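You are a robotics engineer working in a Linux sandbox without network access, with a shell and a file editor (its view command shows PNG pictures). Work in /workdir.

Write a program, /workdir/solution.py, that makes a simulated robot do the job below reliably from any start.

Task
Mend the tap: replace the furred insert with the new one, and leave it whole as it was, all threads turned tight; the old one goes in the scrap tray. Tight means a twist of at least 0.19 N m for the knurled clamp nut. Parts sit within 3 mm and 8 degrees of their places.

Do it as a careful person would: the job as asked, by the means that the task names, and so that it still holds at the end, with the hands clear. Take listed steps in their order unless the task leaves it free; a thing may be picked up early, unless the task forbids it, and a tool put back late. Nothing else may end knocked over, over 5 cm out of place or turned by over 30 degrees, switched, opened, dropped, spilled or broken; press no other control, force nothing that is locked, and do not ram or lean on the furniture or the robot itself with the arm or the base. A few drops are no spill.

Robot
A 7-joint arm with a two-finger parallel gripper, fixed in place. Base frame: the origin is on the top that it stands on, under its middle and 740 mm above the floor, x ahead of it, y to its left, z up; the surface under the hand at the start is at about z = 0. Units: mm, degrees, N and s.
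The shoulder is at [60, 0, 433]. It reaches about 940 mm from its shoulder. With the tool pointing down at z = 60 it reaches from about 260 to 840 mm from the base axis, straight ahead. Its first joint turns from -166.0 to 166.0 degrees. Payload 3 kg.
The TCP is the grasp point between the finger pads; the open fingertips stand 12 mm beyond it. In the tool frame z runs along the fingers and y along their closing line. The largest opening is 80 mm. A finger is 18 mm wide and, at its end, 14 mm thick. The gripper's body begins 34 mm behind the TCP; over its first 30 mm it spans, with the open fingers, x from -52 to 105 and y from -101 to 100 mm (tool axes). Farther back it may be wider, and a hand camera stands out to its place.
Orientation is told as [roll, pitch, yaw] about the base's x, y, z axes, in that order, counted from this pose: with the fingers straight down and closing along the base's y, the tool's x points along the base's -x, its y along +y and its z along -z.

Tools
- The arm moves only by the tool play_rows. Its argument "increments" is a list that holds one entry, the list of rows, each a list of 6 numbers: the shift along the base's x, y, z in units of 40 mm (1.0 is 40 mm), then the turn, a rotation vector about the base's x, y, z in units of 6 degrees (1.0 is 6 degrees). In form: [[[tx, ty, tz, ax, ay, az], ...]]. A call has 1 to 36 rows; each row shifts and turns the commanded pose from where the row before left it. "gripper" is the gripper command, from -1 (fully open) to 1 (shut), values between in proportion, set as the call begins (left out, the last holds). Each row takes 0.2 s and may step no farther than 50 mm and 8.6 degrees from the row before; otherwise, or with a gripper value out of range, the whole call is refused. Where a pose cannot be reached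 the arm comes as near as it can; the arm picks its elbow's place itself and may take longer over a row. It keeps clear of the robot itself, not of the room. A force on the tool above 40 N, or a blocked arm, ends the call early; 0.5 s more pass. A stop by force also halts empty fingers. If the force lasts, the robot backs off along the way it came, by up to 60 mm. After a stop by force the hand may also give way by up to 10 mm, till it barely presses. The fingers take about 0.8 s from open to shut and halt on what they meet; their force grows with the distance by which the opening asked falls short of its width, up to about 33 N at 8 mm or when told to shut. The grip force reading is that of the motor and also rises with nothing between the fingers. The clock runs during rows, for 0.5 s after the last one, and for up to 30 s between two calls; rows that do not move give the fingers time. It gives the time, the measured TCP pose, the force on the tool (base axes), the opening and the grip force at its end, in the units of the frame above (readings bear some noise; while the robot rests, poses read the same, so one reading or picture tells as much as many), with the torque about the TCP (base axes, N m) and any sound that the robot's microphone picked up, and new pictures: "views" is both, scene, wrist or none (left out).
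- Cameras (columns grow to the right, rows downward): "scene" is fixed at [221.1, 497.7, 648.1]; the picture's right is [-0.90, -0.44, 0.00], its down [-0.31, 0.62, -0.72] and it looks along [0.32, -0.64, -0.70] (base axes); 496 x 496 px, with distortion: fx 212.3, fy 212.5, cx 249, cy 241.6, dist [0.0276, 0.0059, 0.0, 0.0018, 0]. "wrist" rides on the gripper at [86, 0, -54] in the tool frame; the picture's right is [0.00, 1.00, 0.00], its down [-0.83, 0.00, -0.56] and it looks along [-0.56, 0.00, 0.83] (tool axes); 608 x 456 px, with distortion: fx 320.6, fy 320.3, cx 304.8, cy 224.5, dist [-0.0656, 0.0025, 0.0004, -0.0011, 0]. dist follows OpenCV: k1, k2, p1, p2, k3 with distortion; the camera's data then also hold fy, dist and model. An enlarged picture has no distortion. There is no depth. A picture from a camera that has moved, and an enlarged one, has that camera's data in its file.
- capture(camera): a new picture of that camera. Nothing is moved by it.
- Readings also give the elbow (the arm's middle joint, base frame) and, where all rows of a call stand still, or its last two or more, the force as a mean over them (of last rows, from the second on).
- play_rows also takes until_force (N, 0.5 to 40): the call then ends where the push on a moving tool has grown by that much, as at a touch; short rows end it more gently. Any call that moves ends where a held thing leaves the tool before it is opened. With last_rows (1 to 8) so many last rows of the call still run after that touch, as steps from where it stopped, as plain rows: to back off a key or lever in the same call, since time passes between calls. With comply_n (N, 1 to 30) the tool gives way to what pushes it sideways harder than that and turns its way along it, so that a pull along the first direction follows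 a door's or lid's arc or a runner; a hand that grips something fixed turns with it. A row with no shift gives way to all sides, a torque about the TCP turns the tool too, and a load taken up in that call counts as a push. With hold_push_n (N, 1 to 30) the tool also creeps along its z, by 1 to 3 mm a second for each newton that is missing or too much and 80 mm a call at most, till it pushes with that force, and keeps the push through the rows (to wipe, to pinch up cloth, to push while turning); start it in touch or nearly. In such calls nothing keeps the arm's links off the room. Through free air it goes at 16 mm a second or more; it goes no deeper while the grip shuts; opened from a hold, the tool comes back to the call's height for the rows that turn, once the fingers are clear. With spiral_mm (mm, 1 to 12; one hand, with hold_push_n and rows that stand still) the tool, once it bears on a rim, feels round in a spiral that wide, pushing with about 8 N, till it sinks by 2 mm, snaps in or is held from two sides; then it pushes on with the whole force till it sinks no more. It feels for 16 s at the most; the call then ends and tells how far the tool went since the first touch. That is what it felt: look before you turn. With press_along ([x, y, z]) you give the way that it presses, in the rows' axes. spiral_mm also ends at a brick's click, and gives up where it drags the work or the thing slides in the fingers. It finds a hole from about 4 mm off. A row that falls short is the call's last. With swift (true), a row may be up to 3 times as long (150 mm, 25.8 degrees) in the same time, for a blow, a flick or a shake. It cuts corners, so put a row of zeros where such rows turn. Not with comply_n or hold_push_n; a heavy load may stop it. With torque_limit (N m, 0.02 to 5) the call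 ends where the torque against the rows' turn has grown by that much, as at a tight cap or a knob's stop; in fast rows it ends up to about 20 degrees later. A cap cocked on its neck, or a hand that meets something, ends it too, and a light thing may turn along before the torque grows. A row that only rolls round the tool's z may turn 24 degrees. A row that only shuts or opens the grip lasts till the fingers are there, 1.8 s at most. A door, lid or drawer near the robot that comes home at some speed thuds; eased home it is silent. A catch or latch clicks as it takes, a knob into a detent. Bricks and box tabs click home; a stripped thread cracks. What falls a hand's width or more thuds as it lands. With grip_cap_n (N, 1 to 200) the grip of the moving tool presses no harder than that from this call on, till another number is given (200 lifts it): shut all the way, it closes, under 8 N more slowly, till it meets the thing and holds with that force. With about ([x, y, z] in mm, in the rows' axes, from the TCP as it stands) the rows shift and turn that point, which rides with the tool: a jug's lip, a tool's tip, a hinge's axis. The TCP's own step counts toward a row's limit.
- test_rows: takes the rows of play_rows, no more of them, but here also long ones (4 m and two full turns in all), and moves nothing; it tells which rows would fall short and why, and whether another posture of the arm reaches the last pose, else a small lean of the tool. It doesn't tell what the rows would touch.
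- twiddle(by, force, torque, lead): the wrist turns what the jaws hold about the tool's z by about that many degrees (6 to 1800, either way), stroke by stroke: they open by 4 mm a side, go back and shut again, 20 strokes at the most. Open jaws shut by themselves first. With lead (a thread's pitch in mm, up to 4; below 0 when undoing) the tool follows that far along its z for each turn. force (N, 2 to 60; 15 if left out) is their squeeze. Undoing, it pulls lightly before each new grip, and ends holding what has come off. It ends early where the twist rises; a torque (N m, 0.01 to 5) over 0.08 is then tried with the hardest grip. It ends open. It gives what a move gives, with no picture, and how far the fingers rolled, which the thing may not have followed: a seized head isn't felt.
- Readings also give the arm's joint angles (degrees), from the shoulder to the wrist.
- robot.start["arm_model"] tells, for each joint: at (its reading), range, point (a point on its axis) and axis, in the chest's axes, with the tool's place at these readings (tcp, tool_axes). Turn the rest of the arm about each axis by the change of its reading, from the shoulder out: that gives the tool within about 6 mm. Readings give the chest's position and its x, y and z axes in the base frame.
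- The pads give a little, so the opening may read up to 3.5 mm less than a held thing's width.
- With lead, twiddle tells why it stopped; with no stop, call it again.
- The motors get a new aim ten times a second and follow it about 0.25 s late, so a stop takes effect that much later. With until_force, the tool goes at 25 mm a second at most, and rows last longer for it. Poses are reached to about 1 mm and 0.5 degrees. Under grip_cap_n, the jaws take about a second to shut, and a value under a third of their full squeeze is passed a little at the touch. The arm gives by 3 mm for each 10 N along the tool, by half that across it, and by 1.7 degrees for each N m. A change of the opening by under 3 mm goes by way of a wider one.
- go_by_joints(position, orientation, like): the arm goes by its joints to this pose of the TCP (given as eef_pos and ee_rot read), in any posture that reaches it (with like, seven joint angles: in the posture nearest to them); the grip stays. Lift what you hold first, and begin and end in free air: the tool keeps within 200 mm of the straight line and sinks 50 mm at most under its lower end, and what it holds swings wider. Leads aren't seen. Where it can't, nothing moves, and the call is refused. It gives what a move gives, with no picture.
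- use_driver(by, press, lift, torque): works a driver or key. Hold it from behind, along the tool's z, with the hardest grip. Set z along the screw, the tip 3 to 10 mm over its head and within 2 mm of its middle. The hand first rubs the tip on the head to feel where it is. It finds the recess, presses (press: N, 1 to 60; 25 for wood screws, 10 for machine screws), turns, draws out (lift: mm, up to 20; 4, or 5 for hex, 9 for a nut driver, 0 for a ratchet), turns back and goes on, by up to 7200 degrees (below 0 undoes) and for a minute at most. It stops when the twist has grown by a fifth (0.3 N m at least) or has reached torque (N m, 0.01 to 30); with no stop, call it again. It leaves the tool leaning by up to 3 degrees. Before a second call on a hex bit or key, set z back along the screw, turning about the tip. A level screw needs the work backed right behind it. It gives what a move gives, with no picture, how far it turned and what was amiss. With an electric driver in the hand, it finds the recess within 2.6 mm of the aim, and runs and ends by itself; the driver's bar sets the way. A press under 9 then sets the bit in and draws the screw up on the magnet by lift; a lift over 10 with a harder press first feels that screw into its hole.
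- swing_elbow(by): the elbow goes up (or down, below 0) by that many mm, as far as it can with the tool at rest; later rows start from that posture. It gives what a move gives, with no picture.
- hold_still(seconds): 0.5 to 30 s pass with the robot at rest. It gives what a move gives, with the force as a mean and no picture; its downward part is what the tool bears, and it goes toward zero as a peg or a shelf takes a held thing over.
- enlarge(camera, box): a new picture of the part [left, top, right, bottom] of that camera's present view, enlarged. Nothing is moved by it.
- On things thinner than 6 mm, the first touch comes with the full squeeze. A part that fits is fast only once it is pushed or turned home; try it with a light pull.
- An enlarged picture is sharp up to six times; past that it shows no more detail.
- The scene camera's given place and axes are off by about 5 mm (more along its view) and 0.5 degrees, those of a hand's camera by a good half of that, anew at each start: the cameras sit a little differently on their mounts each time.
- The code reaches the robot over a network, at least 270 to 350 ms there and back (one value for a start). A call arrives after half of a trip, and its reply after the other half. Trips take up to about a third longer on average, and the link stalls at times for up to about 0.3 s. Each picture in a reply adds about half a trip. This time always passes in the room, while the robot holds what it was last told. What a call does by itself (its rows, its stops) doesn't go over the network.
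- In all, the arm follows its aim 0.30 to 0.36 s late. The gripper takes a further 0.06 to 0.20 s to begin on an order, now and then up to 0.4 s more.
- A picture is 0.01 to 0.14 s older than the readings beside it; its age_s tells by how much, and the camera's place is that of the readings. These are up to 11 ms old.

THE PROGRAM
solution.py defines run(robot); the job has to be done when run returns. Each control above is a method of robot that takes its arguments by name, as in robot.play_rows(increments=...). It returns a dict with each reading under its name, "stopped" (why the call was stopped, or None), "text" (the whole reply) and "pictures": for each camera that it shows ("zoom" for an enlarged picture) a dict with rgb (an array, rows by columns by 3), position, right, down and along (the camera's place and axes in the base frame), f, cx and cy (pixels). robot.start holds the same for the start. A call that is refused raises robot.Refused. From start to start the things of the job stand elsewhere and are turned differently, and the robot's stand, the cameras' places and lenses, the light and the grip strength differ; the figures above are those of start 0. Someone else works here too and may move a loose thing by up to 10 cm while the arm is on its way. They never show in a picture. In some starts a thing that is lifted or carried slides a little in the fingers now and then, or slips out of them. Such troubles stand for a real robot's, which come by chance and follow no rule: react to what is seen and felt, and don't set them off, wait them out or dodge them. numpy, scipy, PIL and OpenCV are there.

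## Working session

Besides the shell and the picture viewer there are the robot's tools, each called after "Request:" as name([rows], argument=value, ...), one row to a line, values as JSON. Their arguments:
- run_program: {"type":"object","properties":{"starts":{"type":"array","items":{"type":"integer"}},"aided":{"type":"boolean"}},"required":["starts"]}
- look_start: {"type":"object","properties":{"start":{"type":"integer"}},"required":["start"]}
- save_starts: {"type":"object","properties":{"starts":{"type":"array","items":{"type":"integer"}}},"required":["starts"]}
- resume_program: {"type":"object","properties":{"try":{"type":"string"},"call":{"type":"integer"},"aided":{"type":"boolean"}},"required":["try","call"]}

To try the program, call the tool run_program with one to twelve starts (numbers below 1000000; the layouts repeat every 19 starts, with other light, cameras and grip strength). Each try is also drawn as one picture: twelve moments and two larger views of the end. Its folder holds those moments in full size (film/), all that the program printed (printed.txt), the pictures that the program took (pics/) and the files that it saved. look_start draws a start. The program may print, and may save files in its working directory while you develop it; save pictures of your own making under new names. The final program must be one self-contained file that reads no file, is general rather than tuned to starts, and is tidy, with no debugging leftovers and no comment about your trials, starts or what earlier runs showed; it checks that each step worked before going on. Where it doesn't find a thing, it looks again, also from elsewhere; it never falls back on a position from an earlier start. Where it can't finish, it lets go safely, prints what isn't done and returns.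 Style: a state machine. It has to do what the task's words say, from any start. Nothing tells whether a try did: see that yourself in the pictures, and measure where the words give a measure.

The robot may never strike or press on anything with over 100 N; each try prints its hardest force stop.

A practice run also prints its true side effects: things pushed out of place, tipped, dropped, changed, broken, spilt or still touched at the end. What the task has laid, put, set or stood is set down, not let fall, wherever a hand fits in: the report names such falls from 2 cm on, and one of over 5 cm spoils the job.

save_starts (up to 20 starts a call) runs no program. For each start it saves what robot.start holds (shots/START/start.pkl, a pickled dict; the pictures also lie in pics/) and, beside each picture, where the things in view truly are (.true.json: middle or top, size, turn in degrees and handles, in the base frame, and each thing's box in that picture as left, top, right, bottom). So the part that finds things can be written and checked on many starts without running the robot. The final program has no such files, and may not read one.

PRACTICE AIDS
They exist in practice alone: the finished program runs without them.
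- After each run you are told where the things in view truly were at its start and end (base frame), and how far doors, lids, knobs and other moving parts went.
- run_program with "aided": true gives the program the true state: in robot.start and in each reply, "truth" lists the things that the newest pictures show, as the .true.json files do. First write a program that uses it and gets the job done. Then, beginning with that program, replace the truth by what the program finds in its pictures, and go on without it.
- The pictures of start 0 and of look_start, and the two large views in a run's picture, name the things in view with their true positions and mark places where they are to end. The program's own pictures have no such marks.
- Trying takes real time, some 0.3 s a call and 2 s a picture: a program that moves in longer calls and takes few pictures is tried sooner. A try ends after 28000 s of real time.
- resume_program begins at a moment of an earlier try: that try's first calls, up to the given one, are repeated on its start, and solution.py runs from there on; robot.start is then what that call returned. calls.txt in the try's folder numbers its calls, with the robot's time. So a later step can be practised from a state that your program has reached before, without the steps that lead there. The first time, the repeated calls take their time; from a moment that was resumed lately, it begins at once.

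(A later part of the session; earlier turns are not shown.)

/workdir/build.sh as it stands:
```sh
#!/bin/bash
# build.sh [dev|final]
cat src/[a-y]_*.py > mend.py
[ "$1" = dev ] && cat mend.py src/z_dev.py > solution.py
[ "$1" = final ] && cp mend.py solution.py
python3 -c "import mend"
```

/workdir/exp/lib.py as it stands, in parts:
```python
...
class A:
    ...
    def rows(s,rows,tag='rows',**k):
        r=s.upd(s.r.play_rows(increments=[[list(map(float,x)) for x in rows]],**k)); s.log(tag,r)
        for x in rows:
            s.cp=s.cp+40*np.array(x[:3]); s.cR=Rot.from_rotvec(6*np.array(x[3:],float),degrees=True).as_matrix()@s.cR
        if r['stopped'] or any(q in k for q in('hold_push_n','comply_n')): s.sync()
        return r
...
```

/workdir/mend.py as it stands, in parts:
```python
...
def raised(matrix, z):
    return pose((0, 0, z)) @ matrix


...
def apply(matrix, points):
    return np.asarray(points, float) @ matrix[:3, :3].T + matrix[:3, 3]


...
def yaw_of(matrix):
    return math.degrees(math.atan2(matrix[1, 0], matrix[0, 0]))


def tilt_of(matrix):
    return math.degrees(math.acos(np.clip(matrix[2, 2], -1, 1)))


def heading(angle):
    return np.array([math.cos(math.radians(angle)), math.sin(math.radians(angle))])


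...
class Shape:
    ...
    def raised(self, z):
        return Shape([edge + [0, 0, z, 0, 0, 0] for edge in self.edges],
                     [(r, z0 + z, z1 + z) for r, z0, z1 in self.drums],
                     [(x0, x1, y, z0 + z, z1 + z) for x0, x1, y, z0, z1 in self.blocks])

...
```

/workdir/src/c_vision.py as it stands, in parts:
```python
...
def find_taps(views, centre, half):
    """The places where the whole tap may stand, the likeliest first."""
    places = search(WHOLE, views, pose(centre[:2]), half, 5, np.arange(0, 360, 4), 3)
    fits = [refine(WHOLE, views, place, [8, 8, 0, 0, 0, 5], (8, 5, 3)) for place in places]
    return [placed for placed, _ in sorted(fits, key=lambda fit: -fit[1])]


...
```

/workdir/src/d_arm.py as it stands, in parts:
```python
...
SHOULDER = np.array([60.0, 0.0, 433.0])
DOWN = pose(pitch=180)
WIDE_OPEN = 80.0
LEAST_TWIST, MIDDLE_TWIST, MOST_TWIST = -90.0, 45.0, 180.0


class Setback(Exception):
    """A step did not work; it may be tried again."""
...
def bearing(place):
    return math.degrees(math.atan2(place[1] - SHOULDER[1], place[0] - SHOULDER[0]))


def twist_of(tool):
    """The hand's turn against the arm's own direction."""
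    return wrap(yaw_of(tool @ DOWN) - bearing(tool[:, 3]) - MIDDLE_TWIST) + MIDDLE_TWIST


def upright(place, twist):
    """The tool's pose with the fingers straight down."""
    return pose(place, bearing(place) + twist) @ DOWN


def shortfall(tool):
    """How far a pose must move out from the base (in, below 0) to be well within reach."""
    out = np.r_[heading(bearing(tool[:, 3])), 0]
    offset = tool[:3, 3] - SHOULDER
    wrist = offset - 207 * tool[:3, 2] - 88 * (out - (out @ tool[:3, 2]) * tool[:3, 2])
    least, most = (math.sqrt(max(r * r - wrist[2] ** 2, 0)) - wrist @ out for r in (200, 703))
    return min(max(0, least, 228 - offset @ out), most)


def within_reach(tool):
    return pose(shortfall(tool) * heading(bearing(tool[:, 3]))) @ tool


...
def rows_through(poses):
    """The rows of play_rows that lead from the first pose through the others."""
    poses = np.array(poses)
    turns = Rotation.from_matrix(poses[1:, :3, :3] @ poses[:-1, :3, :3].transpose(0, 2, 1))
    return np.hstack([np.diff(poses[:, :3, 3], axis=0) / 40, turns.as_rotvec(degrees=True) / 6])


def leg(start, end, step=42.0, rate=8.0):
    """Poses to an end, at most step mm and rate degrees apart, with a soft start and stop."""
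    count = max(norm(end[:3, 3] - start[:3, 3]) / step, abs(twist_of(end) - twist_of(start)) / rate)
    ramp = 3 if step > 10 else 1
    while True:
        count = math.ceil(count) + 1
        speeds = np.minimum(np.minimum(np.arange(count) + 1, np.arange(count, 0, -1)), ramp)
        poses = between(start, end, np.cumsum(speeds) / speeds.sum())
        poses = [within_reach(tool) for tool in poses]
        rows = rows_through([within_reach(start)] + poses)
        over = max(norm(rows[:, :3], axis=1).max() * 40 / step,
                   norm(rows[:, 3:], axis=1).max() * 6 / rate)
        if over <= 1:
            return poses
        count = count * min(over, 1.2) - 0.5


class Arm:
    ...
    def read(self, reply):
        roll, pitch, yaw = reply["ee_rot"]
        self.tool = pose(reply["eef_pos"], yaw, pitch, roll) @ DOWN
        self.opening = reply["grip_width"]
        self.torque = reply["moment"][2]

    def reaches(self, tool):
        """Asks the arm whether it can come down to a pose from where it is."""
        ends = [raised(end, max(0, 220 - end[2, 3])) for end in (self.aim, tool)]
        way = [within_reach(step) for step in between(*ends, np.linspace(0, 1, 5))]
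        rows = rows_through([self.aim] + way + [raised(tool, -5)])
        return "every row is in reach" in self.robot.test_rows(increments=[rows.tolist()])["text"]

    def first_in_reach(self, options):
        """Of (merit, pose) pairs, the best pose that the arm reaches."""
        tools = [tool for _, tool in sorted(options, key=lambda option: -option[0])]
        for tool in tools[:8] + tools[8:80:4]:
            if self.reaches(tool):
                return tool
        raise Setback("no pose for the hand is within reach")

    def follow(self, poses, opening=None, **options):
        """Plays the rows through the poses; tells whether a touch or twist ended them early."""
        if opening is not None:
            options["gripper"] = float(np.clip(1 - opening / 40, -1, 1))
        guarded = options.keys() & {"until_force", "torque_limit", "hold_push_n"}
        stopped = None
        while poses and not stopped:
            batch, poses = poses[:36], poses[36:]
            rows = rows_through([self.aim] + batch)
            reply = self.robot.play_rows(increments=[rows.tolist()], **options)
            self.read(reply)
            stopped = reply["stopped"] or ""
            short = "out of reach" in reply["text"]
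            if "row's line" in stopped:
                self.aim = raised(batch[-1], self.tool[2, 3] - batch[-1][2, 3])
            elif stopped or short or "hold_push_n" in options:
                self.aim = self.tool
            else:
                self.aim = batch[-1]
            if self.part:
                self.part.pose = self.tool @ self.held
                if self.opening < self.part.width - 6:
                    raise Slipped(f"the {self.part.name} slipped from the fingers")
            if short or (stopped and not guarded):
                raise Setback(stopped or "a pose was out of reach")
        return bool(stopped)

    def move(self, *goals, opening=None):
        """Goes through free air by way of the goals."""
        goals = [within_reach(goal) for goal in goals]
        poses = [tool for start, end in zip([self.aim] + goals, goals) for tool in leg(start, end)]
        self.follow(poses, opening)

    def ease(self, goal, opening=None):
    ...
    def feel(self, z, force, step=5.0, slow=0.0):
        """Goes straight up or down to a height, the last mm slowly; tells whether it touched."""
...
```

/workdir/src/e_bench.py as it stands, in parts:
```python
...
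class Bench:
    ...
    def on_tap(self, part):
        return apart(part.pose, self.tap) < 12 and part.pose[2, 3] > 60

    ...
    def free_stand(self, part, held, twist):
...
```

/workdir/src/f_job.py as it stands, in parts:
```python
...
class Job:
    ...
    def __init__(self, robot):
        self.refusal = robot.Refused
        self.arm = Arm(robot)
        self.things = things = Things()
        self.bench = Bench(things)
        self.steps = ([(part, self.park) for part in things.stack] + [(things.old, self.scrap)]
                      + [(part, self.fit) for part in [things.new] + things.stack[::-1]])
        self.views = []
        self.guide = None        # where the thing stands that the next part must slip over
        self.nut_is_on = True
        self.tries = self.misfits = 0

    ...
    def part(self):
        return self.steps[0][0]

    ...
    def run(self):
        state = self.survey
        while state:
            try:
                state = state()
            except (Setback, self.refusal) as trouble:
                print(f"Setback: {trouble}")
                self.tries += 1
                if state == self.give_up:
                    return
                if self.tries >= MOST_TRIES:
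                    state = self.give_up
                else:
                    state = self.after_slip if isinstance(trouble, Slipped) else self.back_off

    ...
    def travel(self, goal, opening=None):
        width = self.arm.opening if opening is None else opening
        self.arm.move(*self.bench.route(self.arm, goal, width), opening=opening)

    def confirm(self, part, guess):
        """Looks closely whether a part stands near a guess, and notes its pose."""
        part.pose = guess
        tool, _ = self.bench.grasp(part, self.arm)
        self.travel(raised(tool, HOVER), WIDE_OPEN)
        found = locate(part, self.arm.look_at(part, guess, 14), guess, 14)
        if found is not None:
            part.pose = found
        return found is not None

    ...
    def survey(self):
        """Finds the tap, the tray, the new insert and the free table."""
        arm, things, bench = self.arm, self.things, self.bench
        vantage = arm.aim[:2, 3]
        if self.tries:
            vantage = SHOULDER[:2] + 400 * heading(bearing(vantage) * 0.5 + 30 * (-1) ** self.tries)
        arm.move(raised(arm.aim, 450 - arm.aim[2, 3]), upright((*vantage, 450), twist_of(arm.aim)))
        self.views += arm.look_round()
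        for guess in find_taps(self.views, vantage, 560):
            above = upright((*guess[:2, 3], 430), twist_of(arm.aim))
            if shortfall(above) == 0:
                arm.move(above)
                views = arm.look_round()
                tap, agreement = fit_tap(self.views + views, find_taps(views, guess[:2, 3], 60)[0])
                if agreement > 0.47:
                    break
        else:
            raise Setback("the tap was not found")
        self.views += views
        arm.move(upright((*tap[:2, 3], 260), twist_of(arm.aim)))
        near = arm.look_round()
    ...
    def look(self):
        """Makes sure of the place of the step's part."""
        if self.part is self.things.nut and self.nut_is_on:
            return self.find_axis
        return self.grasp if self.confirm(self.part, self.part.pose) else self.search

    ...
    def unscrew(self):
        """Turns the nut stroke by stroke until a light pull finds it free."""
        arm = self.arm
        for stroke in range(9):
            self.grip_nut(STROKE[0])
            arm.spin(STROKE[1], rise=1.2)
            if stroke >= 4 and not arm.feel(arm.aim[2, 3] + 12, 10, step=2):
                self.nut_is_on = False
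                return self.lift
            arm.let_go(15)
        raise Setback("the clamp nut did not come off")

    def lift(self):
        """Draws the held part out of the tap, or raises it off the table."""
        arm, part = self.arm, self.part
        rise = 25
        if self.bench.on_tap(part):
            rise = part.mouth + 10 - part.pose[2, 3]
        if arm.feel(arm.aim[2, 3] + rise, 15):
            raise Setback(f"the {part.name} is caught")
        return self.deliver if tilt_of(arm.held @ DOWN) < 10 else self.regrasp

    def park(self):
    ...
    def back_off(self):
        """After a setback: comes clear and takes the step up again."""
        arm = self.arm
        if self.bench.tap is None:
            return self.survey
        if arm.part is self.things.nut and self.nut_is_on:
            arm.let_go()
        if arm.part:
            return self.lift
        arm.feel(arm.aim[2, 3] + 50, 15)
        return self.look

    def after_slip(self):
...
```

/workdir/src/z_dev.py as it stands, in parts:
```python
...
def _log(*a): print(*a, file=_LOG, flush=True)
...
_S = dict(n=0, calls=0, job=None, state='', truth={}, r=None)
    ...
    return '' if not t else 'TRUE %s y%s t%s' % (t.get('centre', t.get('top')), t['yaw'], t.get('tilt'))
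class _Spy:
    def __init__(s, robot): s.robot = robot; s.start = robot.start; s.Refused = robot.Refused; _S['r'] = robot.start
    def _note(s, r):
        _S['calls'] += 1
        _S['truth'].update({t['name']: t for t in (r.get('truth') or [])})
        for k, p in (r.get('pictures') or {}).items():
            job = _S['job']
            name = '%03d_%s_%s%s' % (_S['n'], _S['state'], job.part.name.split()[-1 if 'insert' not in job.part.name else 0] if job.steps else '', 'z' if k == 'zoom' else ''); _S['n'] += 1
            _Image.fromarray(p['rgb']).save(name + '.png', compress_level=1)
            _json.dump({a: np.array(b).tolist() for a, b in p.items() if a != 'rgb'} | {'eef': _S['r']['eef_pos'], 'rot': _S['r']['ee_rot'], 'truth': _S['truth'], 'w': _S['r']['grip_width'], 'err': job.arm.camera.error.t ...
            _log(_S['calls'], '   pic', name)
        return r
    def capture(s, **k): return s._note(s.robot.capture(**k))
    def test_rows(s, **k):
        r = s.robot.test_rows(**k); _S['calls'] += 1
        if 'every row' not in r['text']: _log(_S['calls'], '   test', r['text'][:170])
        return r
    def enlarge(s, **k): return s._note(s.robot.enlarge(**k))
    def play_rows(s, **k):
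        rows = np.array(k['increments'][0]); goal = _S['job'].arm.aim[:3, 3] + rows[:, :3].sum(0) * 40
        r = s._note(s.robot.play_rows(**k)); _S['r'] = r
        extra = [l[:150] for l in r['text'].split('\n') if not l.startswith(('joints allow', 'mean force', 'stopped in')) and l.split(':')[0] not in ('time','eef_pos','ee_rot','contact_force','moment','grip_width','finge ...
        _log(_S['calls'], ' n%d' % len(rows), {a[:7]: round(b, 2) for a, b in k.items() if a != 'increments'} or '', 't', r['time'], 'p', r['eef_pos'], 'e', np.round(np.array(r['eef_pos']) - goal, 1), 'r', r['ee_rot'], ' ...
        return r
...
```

View /workdir/runs/024_start49/film.png

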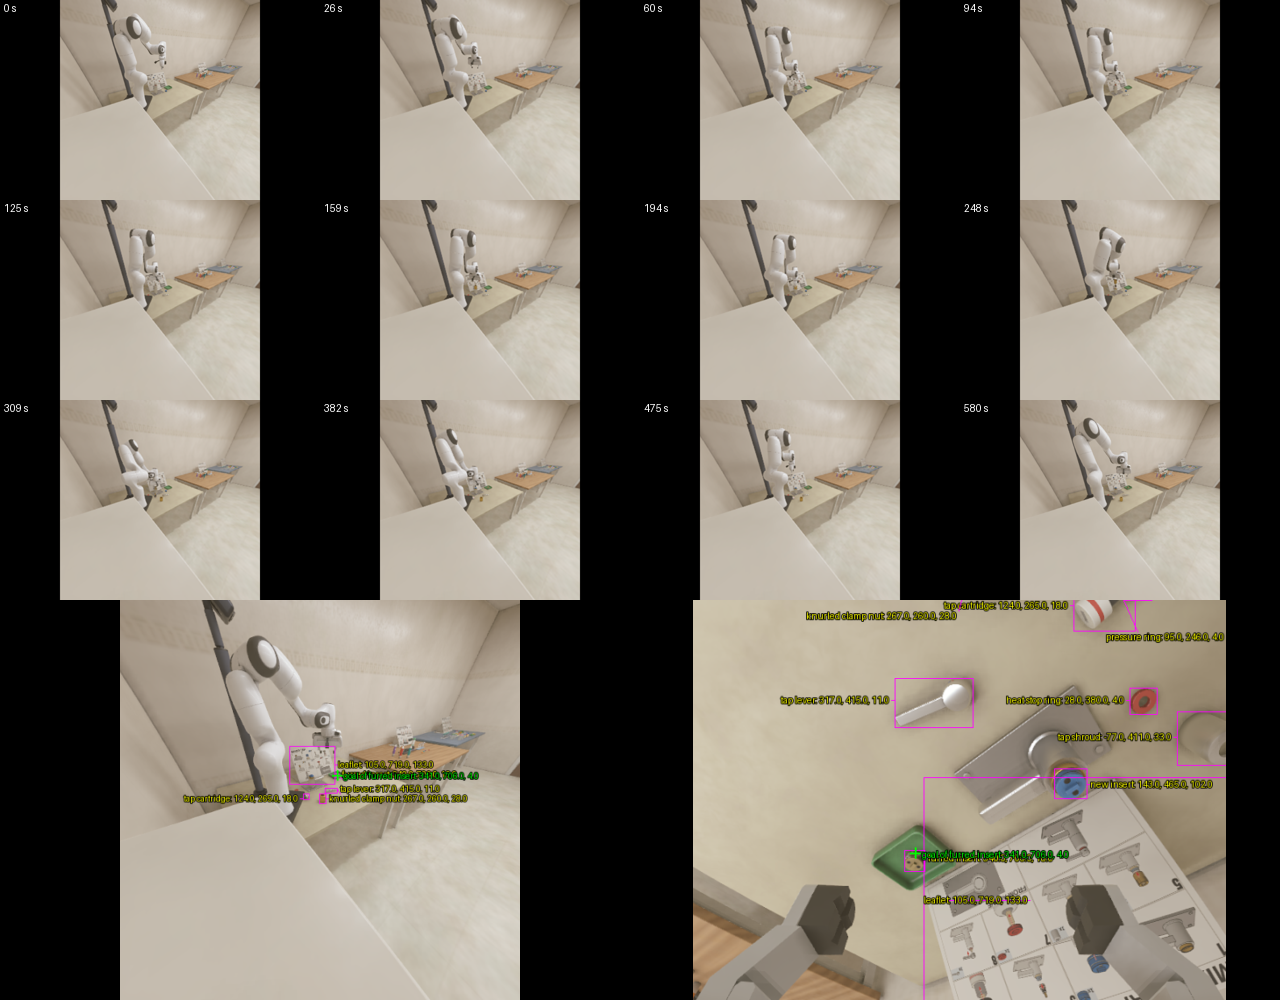

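```bash
cd /workdir && cp -r src src_v1 && python3 - <<'E'
import re
def sub(path, old, new, n=1):
    s=open(path).read(); assert s.count(old)>=1, (path, old); open(path,'w').write(s.replace(old,new) if n==0 else s.replace(old,new,n))
A='src/d_arm.py'; B='src/e_bench.py'; J='src/f_job.py'; Z='src/z_dev.py'
sub(A,'for r in (200, 703))','for r in (218, 703))')
sub(A,'''        self.torque = reply["moment"][2]
''','''        self.torque = reply["moment"][2]
        self.joints = reply["joint angles"]

    def is_bent(self):
        """Whether the elbow or the wrist has drifted far out of the arm's upright plane."""
        return max(abs(self.joints[2]), abs(self.joints[4])) > 35

    def straighten(self):
        """Takes the plain posture for the hand's upright pose; needs free air all round."""
        place = self.aim[:3, 3]
        like = [bearing(place), 0, 0, self.joints[3], 0, 50, -twist_of(self.aim)]
        self.read(self.robot.go_by_joints(position=place.tolist(), like=like,
                                          orientation=[0, 0, yaw_of(self.aim @ DOWN)]))
''')
sub(A,'''        return "every row is in reach" in self.robot.test_rows(increments=[rows.tolist()])["text"]
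''','''        return f"{len(rows)} (row" not in self.robot.test_rows(increments=[rows.tolist()])["text"]
''')
sub(A,'''        for tool in tools[:8] + tools[8:80:4]:
            if self.reaches(tool):
                return tool
        raise Setback("no pose for the hand is within reach")
''','''        if not tools:
            raise Setback("no pose for the hand is within reach")
        return next(filter(self.reaches, tools[:8] + tools[8:80:4]), tools[0])
''')
sub(A,'''            short = "out of reach" in reply["text"]
''','''            miss = rows_through([self.tool, batch[-1]])
            short = "out of reach" in reply["text"] and not stopped and norm(miss * MISS) > 4
''')
sub(A,'''    def move(self, *goals, opening=None):
        """Goes through free air by way of the goals."""
        goals = [within_reach(goal) for goal in goals]
        poses = [tool for start, end in zip([self.aim] + goals, goals) for tool in leg(start, end)]
        self.follow(poses, opening)
''','''    def move(self, *goals, opening=None, wary=False):
        """Goes by way of the goals; when wary, slowly and only until it touches something."""
        goals = [within_reach(goal) for goal in goals]
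        poses = [tool for start, end in zip([self.aim] + goals, goals) for tool in leg(start, end)]
        if self.follow(poses, opening, **({"until_force": 8} if wary else {})):
            raise Setback("the hand met something on its way")
''')
sub(A,'''WIDE_OPEN = 80.0
''','''WIDE_OPEN = 80.0
MISS = np.repeat([40, 6], 3)   # mm and degrees to a unit of a row
''')
sub(B,'''        while True:
            tool = self.free_stand(part, arm.held, twist_of(arm.aim))
            self.tried.append(tool[:2, 3])
            if arm.reaches(tool):
                return tool
''','''        for _ in range(8):
            tool = self.free_stand(part, arm.held, twist_of(arm.aim))
            self.tried.append(tool[:2, 3])
            if arm.reaches(tool):
                return tool
        raise Setback(f"no free place for the {part.name} is within reach")
''')
sub(J,'''                if state == self.give_up:
                    return
''','''                if state in (self.give_up, self.finish):
                    return
''')
sub(J,'''    def confirm(self, part, guess):''','''    def limber(self):
        """Straightens the arm, high over the tap, if its posture has drifted."""
        if self.arm.is_bent():
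            self.travel(upright(apply(self.bench.tap, (0, 0, 390)), MIDDLE_TWIST))
            self.arm.straighten()

    def confirm(self, part, guess):''')
sub(J,'''        """Makes sure of the place of the step's part."""
''','''        """Makes sure of the place of the step's part."""
        self.limber()
''')
sub(J,'''        vantage = arm.aim[:2, 3]
        if self.tries:
            vantage = SHOULDER[:2] + 400 * heading(bearing(vantage) * 0.5 + 30 * (-1) ** self.tries)
        arm.move(raised(arm.aim, 450 - arm.aim[2, 3]), upright((*vantage, 450), twist_of(arm.aim)))
''','''        vantage = self.home + 130 * heading(100 * self.tries) * bool(self.tries)
        arm.move(raised(arm.aim, 450 - arm.aim[2, 3]), upright((*vantage, 450), twist_of(arm.aim)),
                 wary=bool(self.tries))
''')
sub(J,'''        for guess in find_taps(self.views, vantage, 560):
''','''        for rank, guess in enumerate(find_taps(self.views, vantage, 560)):
''')
sub(J,'''                arm.move(above)
''','''                arm.move(above, wary=bool(rank or self.tries))
''')
sub(J,'''        self.views = []
''','''        self.home = self.arm.tool[:2, 3]
        self.views = []
''')
sub(J,'''            if stroke >= 4 and not arm.feel(''','''            if (stroke >= 4 or self.tries) and not arm.feel(''')
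sub(J,'''        if arm.feel(arm.aim[2, 3] + rise, 15):
            raise Setback(f"the {part.name} is caught")
''','''        if arm.feel(arm.aim[2, 3] + rise, 15):
            self.nut_is_on |= part is self.things.nut and self.bench.on_tap(part)
            raise Setback(f"the {part.name} is caught")
''')
sub(J,'''        if arm.part:
            return self.lift
''','''        if arm.part:
            self.lift()
            self.limber()
            return self.carry
''')
sub(J,'''        return self.deliver if tilt_of(arm.held @ DOWN) < 10 else self.regrasp
''','''        return self.carry

    def carry(self):
        return self.deliver if tilt_of(self.arm.held @ DOWN) < 10 else self.regrasp
''')
# dev appendix
sub(Z,'''        _S['calls'] += 1
        _S['truth']''','''        _count()
        _S['truth']''')
sub(Z,'''r = s.robot.test_rows(**k); _S['calls'] += 1''','''r = s.robot.test_rows(**k); _count()''')
sub(Z,'''class _Spy:''','''_T0 = _time.time()
def _count():
    _S['calls'] += 1
    if _S['calls'] > 900 or _time.time() - _T0 > 3000: raise RuntimeError('dev cap')
class _Spy:''')
sub(Z,'''    def enlarge(s, **k)''','''    def go_by_joints(s, **k):
        j = _S['r']['joint angles']
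        try: r = s._note(s.robot.go_by_joints(**k))
        except s.Refused as e: _count(); _log(_S['calls'], '   go_by_joints refused', e, j); raise
        _S['r'] = r; _log(_S['calls'], '   go_by_joints', j, '->', r['joint angles'], 't', r['time'], 'e', np.round(np.array(r['eef_pos']) - k['position'], 1), r['stopped'] or '')
        return r
    def enlarge(s, **k)''')
sub(Z,"""'j7', r['joint angles'][6]""","""'j', ' '.join('%.0f' % j for j in r['joint angles'])""")
E
./build.sh dev && grep -n "self.tries" src/f_job.py | head -30; grep -h -m3 'test ' runs/024_start39/log.txt runs/024_start49/log.txt | cut -c1-200
```

```text
28:        self.tries = self.misfits = 0
45:                self.tries += 1
48:                if self.tries >= MOST_TRIES:
114:        vantage = self.home + 130 * heading(100 * self.tries) * bool(self.tries)
116:                 wary=bool(self.tries))
121:                arm.move(above, wary=bool(rank or self.tries))
142:        self.tries = 0
163:        self.tries += 3
190:        elif not self.tries:
203:            if (stroke >= 4 or self.tries) and not arm.feel(arm.aim[2, 3] + 12, 10, step=2):
234:        self.tries += 1
235:        return self.look if self.tries < MOST_TRIES else self.give_up
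331:        self.tries = self.misfits = 0
143    test would fall short: row 1 (row 1: the arm can't take that pose from this posture; short by 48.0 mm and 0.0 degrees; another posture of the arm reaches the last pose)
144    test would fall short: row 1 (row 1: the arm can't take that pose from this posture; short by 48.0 mm and 0.0 degrees; another posture of the arm reaches the last pose)
145    test would fall short: row 1 (row 1: the arm can't take that pose from this posture; short by 48.0 mm and 0.0 degrees; another posture of the arm reaches the last pose)
250    test would fall short: row 6 (row 6: joint 4 at its end (1 is at the shoulder); short by 129.0 mm and 0.0 degrees; another posture of the arm reaches the last pose)
251    test would fall short: row 6 (row 6: joint 4 at its end (1 is at the shoulder); short by 129.0 mm and 0.0 degrees; no clear posture reaches the last pose from here; it does wi
252    test would fall short: row 6 (row 6: joint 4 at its end (1 is at the shoulder); short by 127.0 mm and 0.0 degrees; no clear posture reaches the last pose from here; it does wi
```

Request:
run_program(starts=[58,63,64,68,50,51,52,56,59,61,34,35], aided=true)

```text
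start 58: the program ran to its end; ended at 754 s after 381 calls; force stops 0; side effects: none; picture: runs/030_start58/film.png
truly, at the start (base frame, mm): new insert middle [435.0, -280.0, 14.0], turned 18.0 degrees; tap shroud middle [383.0, -494.0, 121.0], turned 135.0 degrees; tap lever middle [357.0, -467.0, 176.0], turned 135.0 degrees; scrap tray top [309.0, -179.0, 4.0], turned -122.0 degrees; scrap tray middle [309.0, -179.0, 13.0], turned -122.0 degrees
truly, at the end (base frame, mm): tap shroud middle [384.0, -494.0, 121.0], turned 135.0 degrees; tap lever middle [358.0, -467.0, 175.0], turned 134.0 degrees; furred insert middle [308.0, -177.0, 18.0], turned 150.0 degrees; scrap tray top [309.0, -179.0, 4.0], turned -122.0 degrees; leaflet middle [48.0, -539.0, 133.0], turned 126.0 degrees
Setback: the lever sits askew
Setback: the lever sits askew
end 754.1 calls 381 left 0

start 63: the program ran to its end; ended at 615 s after 284 calls; force stops 0; side effects: none; picture: runs/030_start63/film.png
truly, at the start (base frame, mm): new insert middle [431.0, -175.0, 14.0], turned 51.0 degrees; tap shroud middle [454.0, -423.0, 121.0], turned 135.0 degrees; heat stop ring middle [454.0, -423.0, 160.0], turned 135.0 degrees; tap lever middle [428.0, -397.0, 176.0], turned 135.0 degrees; scrap tray top [214.0, -225.0, 4.0], turned 135.0 degrees; scrap tray middle [214.0, -225.0, 13.0], turned 135.0 degrees
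truly, at the end (base frame, mm): tap shroud middle [454.0, -423.0, 121.0], turned 135.0 degrees; tap lever middle [428.0, -397.0, 175.0], turned 135.0 degrees; furred insert middle [213.0, -226.0, 18.0], turned 150.0 degrees; scrap tray top [214.0, -225.0, 4.0], turned 135.0 degrees; leaflet middle [85.0, -428.0, 133.0], turned 154.0 degrees
end 614.6 calls 284 left 0

start 64: the program ran to its end; ended at 628 s after 279 calls; force stops 0; side effects: none; picture: runs/030_start64/film.png
truly, at the start (base frame, mm): new insert middle [343.0, 496.0, 14.0], turned -122.0 degrees; tap shroud middle [423.0, 383.0, 121.0], turned -135.0 degrees; tap lever middle [397.0, 357.0, 176.0], turned -135.0 degrees; scrap tray top [225.0, 143.0, 4.0], turned -135.0 degrees
truly, at the end (base frame, mm): tap shroud middle [423.0, 384.0, 121.0], turned -135.0 degrees; tap lever middle [396.0, 358.0, 175.0], turned -135.0 degrees; furred insert middle [235.0, 150.0, 18.0], turned -45.0 degrees; scrap tray top [225.0, 143.0, 4.0], turned -135.0 degrees
end 627.5 calls 279 left 0

start 68: the program ran to its end; ended at 624 s after 293 calls; force stops 7, the hardest at 40 N; side effects: none; picture: runs/030_start68/film.png
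truly, at the start (base frame, mm): new insert middle [312.0, 557.0, 14.0], turned 147.0 degrees; tap shroud middle [143.0, 465.0, 121.0], turned 45.0 degrees; tap lever middle [169.0, 491.0, 176.0], turned 45.0 degrees; scrap tray top [341.0, 706.0, 4.0], turned 45.0 degrees
truly, at the end (base frame, mm): tap cartridge middle [143.0, 465.0, 146.0], turned 45.0 degrees; tap shroud middle [-108.0, 374.0, 28.0], turned -40.0 degrees; heat stop ring middle [28.0, 381.0, 4.0], turned 0.0 degrees; tap lever middle [316.0, 414.0, 11.0], turned 30.0 degrees; knurled clamp nut middle [143.0, 465.0, 117.0], turned -82.0 degrees; furred insert middle [341.0, 705.0, 18.0], turned 60.0 degrees; scrap tray top [341.0, 706.0, 4.0], turned 45.0 degrees; leaflet middle [105.0, 719.0, 133.0], turned 45.0 degrees; scrap tray middle [341.0, 706.0, 13.0], turned 45.0 degrees
Setback: the clamp nut slipped from the fingers
Setback: the shroud slipped from the fingers
Setback: stopped in row 32: the force on the tool passed its limit at 40 N (the readings are from after the stop); the commanded pose is now the measured one
Setback: stopped in row 8: the force on the tool passed its limit at 40 N (the readings are from after the stop); the commanded pose is now the measured one
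Setback: stopped in row 5: the force on the tool passed its limit at 40 N (the readings are from after the stop); the commanded pose is now the measured one
Setback: stopped in row 8: the force on the tool passed its limit at 40 N (the readings are from after the stop); the commanded pose is now the measured one
Setback: stopped in row 8: the force on the tool passed its limit at 40 N (the readings are from after the stop); the commanded pose is now the measured one
Setback: stopped in row 8: the force on the tool passed its limit at 40 N (the readings are from after the stop); the commanded pose is now the measured one
Setback: stopped in row 5: the force on the tool passed its limit at 40 N (the readings are from after the stop); the commanded pose is now the measured one
Not done: fit the shroud; fit the heat stop ring; fit the lever
end 623.8 calls 293 left 3

start 50: the program ran to its end; ended at 637 s after 297 calls; force stops 0; side effects: none; picture: runs/030_start50/film.png
truly, at the start (base frame, mm): new insert middle [352.0, -295.0, 14.0], turned 79.0 degrees; tap shroud middle [419.0, -458.0, 121.0], turned 135.0 degrees; heat stop ring middle [419.0, -458.0, 160.0], turned 135.0 degrees; tap lever middle [392.0, -432.0, 176.0], turned 135.0 degrees; scrap tray top [178.0, -260.0, 4.0], turned 135.0 degrees
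truly, at the end (base frame, mm): new insert middle [414.0, -371.0, 22.0], turned 100.0 degrees; tap cartridge middle [484.0, -198.0, 36.0], turned 90.0 degrees; pressure ring middle [484.0, -198.0, 28.0], turned 90.0 degrees; tap shroud middle [529.0, -289.0, 33.0], turned 151.0 degrees; heat stop ring middle [558.0, -394.0, 4.0], turned -150.0 degrees; tap lever middle [404.0, -636.0, 11.0], turned -120.0 degrees; knurled clamp nut middle [648.0, -348.0, 28.0], turned -149.0 degrees; furred insert middle [179.0, -260.0, 18.0], turned 45.0 degrees; scrap tray top [178.0, -260.0, 4.0], turned 135.0 degrees; scrap tray middle [178.0, -260.0, 13.0], turned 135.0 degrees
Setback: the shroud slipped from the fingers
Setback: the new insert slipped from the fingers
Setback: the new insert was not found
Setback: the new insert was not found
Not done: fit the new insert; fit the cartridge; fit the clamp nut; fit the shroud; fit the heat stop ring; fit the lever
end 637.0 calls 297 left 6

start 51: the program ran to its end; ended at 616 s after 284 calls; force stops 0; side effects: none; picture: runs/030_start51/film.png
truly, at the start (base frame, mm): new insert middle [103.0, 402.0, 14.0], turned 95.0 degrees; tap shroud middle [178.0, 620.0, 121.0], turned -90.0 degrees; heat stop ring middle [178.0, 620.0, 160.0], turned -90.0 degrees; tap lever middle [178.0, 583.0, 176.0], turned -90.0 degrees; scrap tray top [208.0, 310.0, 4.0], turned -90.0 degrees
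truly, at the end (base frame, mm): tap shroud middle [178.0, 620.0, 121.0], turned -90.0 degrees; tap lever middle [178.0, 584.0, 175.0], turned -90.0 degrees; furred insert middle [206.0, 310.0, 18.0], turned -180.0 degrees; scrap tray top [208.0, 310.0, 4.0], turned -90.0 degrees; leaflet middle [433.0, 353.0, 133.0], turned -92.0 degrees
end 615.6 calls 284 left 0

start 52: the program ran to its end; ended at 629 s after 295 calls; force stops 0; side effects: none; picture: runs/030_start52/film.png
truly, at the start (base frame, mm): new insert middle [587.0, 35.0, 14.0], turned 165.0 degrees; tap shroud middle [480.0, 178.0, 121.0], turned 0.0 degrees; heat stop ring middle [480.0, 178.0, 160.0], turned 0.0 degrees; tap lever middle [517.0, 178.0, 176.0], turned 0.0 degrees; scrap tray top [790.0, 208.0, 4.0], turned 0.0 degrees
truly, at the end (base frame, mm): tap shroud middle [479.0, 178.0, 121.0], turned 0.0 degrees; heat stop ring middle [480.0, 179.0, 161.0], turned 0.0 degrees; tap lever middle [517.0, 178.0, 175.0], turned 0.0 degrees; furred insert middle [790.0, 206.0, 18.0], turned -15.0 degrees; scrap tray top [790.0, 208.0, 4.0], turned 0.0 degrees
end 628.6 calls 295 left 0

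start 56: the program ran to its end; ended at 681 s after 386 calls; force stops 0; side effects: none; picture: runs/030_start56/film.png
truly, at the start (base frame, mm): new insert middle [311.0, 120.0, 14.0], turned 28.0 degrees; tap shroud middle [570.0, -78.0, 121.0], turned 180.0 degrees; tap lever middle [533.0, -78.0, 176.0], turned 180.0 degrees; scrap tray top [260.0, -108.0, 4.0], turned 180.0 degrees; scrap tray middle [260.0, -108.0, 13.0], turned 180.0 degrees
truly, at the end (base frame, mm): tap shroud middle [570.0, -78.0, 121.0], turned -179.0 degrees; heat stop ring middle [570.0, -79.0, 161.0], turned -180.0 degrees; tap lever middle [533.0, -79.0, 175.0], turned -180.0 degrees; furred insert middle [261.0, -110.0, 18.0], turned 90.0 degrees; scrap tray top [260.0, -108.0, 4.0], turned -180.0 degrees
Setback: a pose was out of reach
Setback: a pose was out of reach
end 680.4 calls 386 left 0

start 59: the program ran to its end; ended at 614 s after 290 calls; force stops 0; side effects: none; picture: runs/030_start59/film.png
truly, at the start (base frame, mm): new insert middle [335.0, 77.0, 14.0], turned -111.0 degrees; tap shroud middle [570.0, -78.0, 121.0], turned 180.0 degrees; tap lever middle [533.0, -78.0, 176.0], turned 180.0 degrees; scrap tray top [260.0, -108.0, 4.0], turned 180.0 degrees; leaflet middle [327.0, -308.0, 133.0], turned 177.0 degrees; scrap tray middle [260.0, -108.0, 13.0], turned 180.0 degrees
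truly, at the end (base frame, mm): tap shroud middle [570.0, -78.0, 121.0], turned -180.0 degrees; tap lever middle [533.0, -79.0, 175.0], turned -180.0 degrees; furred insert middle [260.0, -115.0, 18.0], turned 45.0 degrees; scrap tray top [260.0, -108.0, 4.0], turned -180.0 degrees; leaflet middle [327.0, -308.0, 133.0], turned 177.0 degrees
Setback: the clamp nut was not seen on the tap
end 614.0 calls 290 left 0

start 61: the program ran to its end; ended at 661 s after 305 calls; force stops 0; side effects: none; picture: runs/030_start61/film.png
truly, at the start (base frame, mm): new insert middle [332.0, -108.0, 14.0], turned -124.0 degrees; tap shroud middle [419.0, -458.0, 121.0], turned 135.0 degrees; tap lever middle [392.0, -432.0, 176.0], turned 135.0 degrees; scrap tray top [419.0, -255.0, 4.0], turned 82.0 degrees; scrap tray middle [419.0, -255.0, 13.0], turned 82.0 degrees
truly, at the end (base frame, mm): tap shroud middle [419.0, -459.0, 121.0], turned 135.0 degrees; tap lever middle [393.0, -433.0, 175.0], turned 135.0 degrees; furred insert middle [417.0, -254.0, 18.0], turned 105.0 degrees; scrap tray top [419.0, -255.0, 4.0], turned 82.0 degrees; scrap tray middle [419.0, -255.0, 13.0], turned 82.0 degrees
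end 661.3 calls 305 left 0

start 34: the program ran to its end; ended at 683 s after 405 calls; force stops 0; side effects: none; picture: runs/030_start34/film.png
truly, at the start (base frame, mm): new insert middle [404.0, 21.0, 14.0], turned 51.0 degrees; tap shroud middle [570.0, -78.0, 121.0], turned 180.0 degrees; tap lever middle [533.0, -78.0, 176.0], turned 180.0 degrees; scrap tray top [260.0, -108.0, 4.0], turned 180.0 degrees
truly, at the end (base frame, mm): tap shroud middle [570.0, -78.0, 121.0], turned -179.0 degrees; heat stop ring middle [571.0, -78.0, 161.0], turned -179.0 degrees; tap lever middle [533.0, -78.0, 175.0], turned -180.0 degrees; furred insert middle [291.0, -107.0, 18.0], turned 135.0 degrees; scrap tray top [260.0, -108.0, 4.0], turned 180.0 degrees
Setback: a pose was out of reach
Setback: a pose was out of reach
Setback: a pose was out of reach
end 682.6 calls 405 left 0

start 35: the program ran to its end; ended at 677 s after 323 calls; force stops 0; side effects: none; picture: runs/030_start35/film.png
truly, at the start (base frame, mm): new insert middle [87.0, -455.0, 14.0], turned 22.0 degrees; tap shroud middle [72.0, -620.0, 121.0], turned 90.0 degrees; heat stop ring middle [72.0, -620.0, 160.0], turned 90.0 degrees; tap lever middle [72.0, -583.0, 176.0], turned 90.0 degrees; scrap tray top [42.0, -310.0, 4.0], turned 90.0 degrees; leaflet middle [-185.0, -433.0, 133.0], turned 95.0 degrees; scrap tray middle [42.0, -310.0, 13.0], turned 90.0 degrees
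truly, at the end (base frame, mm): tap shroud middle [72.0, -621.0, 121.0], turned 90.0 degrees; heat stop ring middle [71.0, -621.0, 161.0], turned 89.0 degrees; tap lever middle [71.0, -584.0, 175.0], turned 90.0 degrees; furred insert middle [41.0, -310.0, 18.0], turned 105.0 degrees; scrap tray top [42.0, -310.0, 4.0], turned 90.0 degrees; leaflet middle [-185.0, -433.0, 133.0], turned 95.0 degrees
Setback: the clamp nut was not seen on the tap
end 677.1 calls 323 left 0
```

```bash
cd /workdir; cat > lg.sh <<'E'
#!/bin/bash
# lg.sh run pattern before after
grep -B${3:-5} -A${4:-10} -E "$2" runs/$1/log.txt | sed -E "s/ e \[[^]]*\]//; s/Mz \S+ //; s/: the force on the tool changed by ?//; s/ +/ /g" | cut -c1-${5:-230}
E
chmod +x lg.sh; ./lg.sh 030_start68 'Slipped the shroud' 5 42; ./lg.sh 030_start68 'Slipped the clamp' 4 8
```

```text
258 n1 {'gripper': 1.0} t 551.3 p [-77.2, 410.4, 63.6] r [-0.2, -0.1, 150.8] F [0.0, -0.8, 0.3] w 54.7 f 32.0 j 110 34 -0 144 4 2 -45 
== lift shroud tries 0
259 n6 {'until_f': 15} t 553.5 p [-76.9, 411.0, 87.6] r [-0.2, -0.1, 150.8] F [-0.1, 0.2, -0.3] w 54.7 f 31.8 j 110 29 -1 145 3 5 -45 
== fit shroud tries 0
260 n21 t 556.1 p [-75.8, 410.1, 258.9] r [-0.4, 0.0, 150.9] F [-0.1, 0.1, 0.0] w 0.0 f 22.8 j 108 -2 -0 150 -1 31 -42 STOP stopped in row 9: the held thing left the tool; th 
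!! Slipped the shroud slipped from the fingers
== after_slip shroud tries 1
261 n3 t 557.7 p [-75.7, 410.1, 258.8] r [-0.4, 0.0, 150.9] F [-0.6, -0.5, 0.3] w 0.0 f 23.3 j 108 -2 -0 150 -1 31 -42 
262 n1 {'gripper': -1.0} t 559.7 p [-75.8, 410.1, 258.7] r [-0.4, -0.1, 150.9] F [0.5, 0.4, -0.3] w 79.5 f 0.1 j 108 -2 -0 150 -1 31 -42 
263 n11 {'until_f': 15} t 562.8 p [-75.7, 409.9, 307.7] r [-0.4, -0.1, 150.9] F [-0.8, 0.2, -1.1] w 79.5 f 0.1 j 108 -9 1 149 -0 39 -42 
== search shroud tries 1
264 n4 t 564.6 p [-74.5, 410.9, 348.6] r [0.0, 0.0, 150.9] F [-0.4, 0.1, 0.9] w 79.5 f 0.0 j 107 -13 1 146 0 47 -43 
265 n9 t 567.4 p [-74.9, 410.7, 349.2] r [-0.2, -0.2, 17.8] F [-0.4, 1.2, -0.3] w 79.5 f 0.1 j 92 -14 16 146 5 47 87 
266 pic 043_search_shroud
267 n7 t 570.4 p [-75.3, 411.7, 349.0] r [0.0, -0.1, 108.5] F [0.3, -0.3, 0.0] w 79.5 f 0.0 j 102 -13 6 146 2 47 -2 
268 pic 044_search_shroud
269 n7 t 573.3 p [-75.8, 411.4, 348.9] r [0.1, -0.1, -161.3] F [0.4, 0.4, 0.0] w 79.5 f 0.1 j 112 -13 -4 146 -1 47 -90 
270 pic 045_search_shroud
271 n7 t 576.3 p [-75.3, 410.3, 348.7] r [0.0, 0.0, -71.6] F [-0.7, 0.6, -0.1] w 79.5 f 0.1 j 122 -14 -14 146 -5 47 -177 
272 pic 046_search_shroud
 grasp pose (163.7 463.4 63.0 y120.4 t0.0) twist 43 room -46
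274 n32 {'gripper': -1.0} t 585.3 p [165.3, 461.7, 156.7] r [0.3, -0.3, 120.8] F [-0.7, -2.2, 1.6] w 79.8 f 0.7 j 90 20 -11 141 13 19 -53 STOP stopped in row 32: the force on the tool passed it ['stops so far: 1, the hardest at 40
!! Setback stopped in row 32: the force on the tool passed its limit at 40 N (the readings are from after the stop); the commanded pose is now the measured one
== back_off shroud tries 2
275 n11 {'until_f': 15} t 588.4 p [165.9, 461.2, 206.1] r [0.3, 0.1, 120.7] F [-1.0, 0.3, -1.2] w 79.5 f 0.0 j 92 12 -14 142 7 26 -49 ['stops so far: 1, the hardest at 40 N']
== look shroud tries 2
 grasp pose (163.7 463.4 63.0 y120.4 t0.0) twist 43 room -46
277 n8 {'gripper': -1.0} t 591.4 p [163.4, 464.8, 157.9] r [0.1, 0.3, 120.2] F [-0.5, 0.5, 2.1] w 79.5 f 0.1 j 90 21 -11 141 11 20 -51 STOP stopped in row 8: the force on the tool passed its ['stops so far: 2, the hardest at 40 N'
!! Setback stopped in row 8: the force on the tool passed its limit at 40 N (the readings are from after the stop); the commanded pose is now the measured one
== back_off shroud tries 3
278 n11 {'until_f': 15} t 594.6 p [163.3, 464.5, 207.1] r [0.0, 0.4, 120.2] F [0.2, -0.3, -0.3] w 79.5 f 0.0 j 92 13 -13 142 6 26 -47 ['stops so far: 2, the hardest at 40 N']
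== look shroud tries 3
 grasp pose (163.7 463.4 63.0 y120.4 t0.0) twist 43 room -46
280 n5 {'gripper': -1.0} t 597.0 p [162.9, 463.8, 157.2] r [0.1, 0.3, 120.2] F [-1.3, -0.4, -0.1] w 79.9 f 0.8 j 89 20 -10 141 10 20 -50 STOP stopped in row 5: the force on the tool passed its ['stops so far: 3, the hardest at 40 
!! Setback stopped in row 5: the force on the tool passed its limit at 40 N (the readings are from after the stop); the commanded pose is now the measured one
== back_off shroud tries 4
281 n11 {'until_f': 15} t 600.1 p [162.8, 464.7, 205.6] r [0.2, 0.7, 120.2] F [-0.3, 0.3, 0.2] w 79.8 f 0.1 j 90 13 -12 142 5 26 -46 ['stops so far: 3, the hardest at 40 N']
== look shroud tries 4
 grasp pose (163.7 463.4 63.0 y120.4 t0.0) twist 43 room -46
283 n8 {'gripper': -1.0} t 603.2 p [163.0, 463.3, 156.9] r [0.1, 0.3, 120.3] F [-1.2, -1.0, 1.1] w 79.9 f 0.5 j 88 20 -9 141 9 19 -49 STOP stopped in row 8: the force on the tool passed its ['stops so far: 4, the hardest at 40 N']
!! Setback stopped in row 8: the force on the tool passed its limit at 40 N (the readings are from after the stop); the commanded pose is now the measured one
== back_off shroud tries 5
284 n11 {'until_f': 15} t 606.3 p [163.1, 463.5, 206.0] r [-0.1, 0.3, 120.2] F [0.8, 0.0, 0.1] w 79.6 f 0.2 j 89 12 -11 142 5 26 -46 ['stops so far: 4, the hardest at 40 N']
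== look shroud tries 5
 grasp pose (163.7 463.4 63.0 y120.4 t0.0) twist 43 room -46
286 n8 {'gripper': -1.0} t 609.4 p [163.0, 462.6, 156.8] r [0.0, 0.3, 120.2] F [-0.4, 0.9, 0.8] w 79.6 f 0.1 j 86 20 -8 141 7 19 -48 STOP stopped in row 8: the force on the tool passed its ['stops so far: 5, the hardest at 40 N']
!! Setback stopped in row 8: the force on the tool passed its limit at 40 N (the readings are from after the stop); the commanded pose is now the measured one
== back_off shroud tries 6
== lift clamp nut tries 0
195 n7 {'until_f': 15} t 407.1 p [267.7, 260.8, 80.9] r [0.3, -0.1, 104.8] F [-0.5, -1.0, -1.8] w 46.9 f 32.2 j 51 26 -0 161 -2 -7 -52 
== fit clamp nut tries 0
196 n29 t 412.0 p [203.8, 366.6, 255.7] r [0.1, 0.0, 179.5] F [0.0, 0.4, -0.1] w 0.0 f 25.2 j 70 -7 -1 157 -0 30 -111 STOP stopped in row 20: the held thing left the tool; t ['heard: thud']
!! Slipped the clamp nut slipped from the fingers
== after_slip clamp nut tries 1
197 n3 t 413.6 p [203.8, 366.2, 255.5] r [0.2, 0.0, 179.3] F [0.3, 0.2, -0.4] w 0.0 f 24.8 j 70 -7 -1 157 -0 30 -110 
198 n1 {'gripper': -0.84} t 415.5 p [203.8, 366.2, 255.5] r [0.2, 0.0, 179.3] F [-0.2, 0.3, 0.3] w 73.3 f 0.0 j 70 -7 -1 157 -0 30 -110 
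199 n11 {'until_f': 15} t 418.7 p [204.4, 366.3, 304.7] r [0.2, 0.0, 179.3] F [0.8, 0.6, -0.1] w 73.3 f 0.1 j 69 -14 -1 156 -0 39 -110 
== search clamp nut tries 1
200 n5 t 420.7 p [204.9, 365.1, 349.0] r [0.2, 0.0, 179.3] F [-0.1, -0.2, 0.0] w 73.3 f 0.1 j 69 -20 -1 153 -0 47 -111 
201 n6 t 422.9 p [204.2, 365.1, 348.7] r [0.2, 0.1, -111.4] F [0.6, -0.6, 0.2] w 73.3 f 0.1 j 79 -21 -11 153 -5 47 -176 
202 pic 035_search_nut
```

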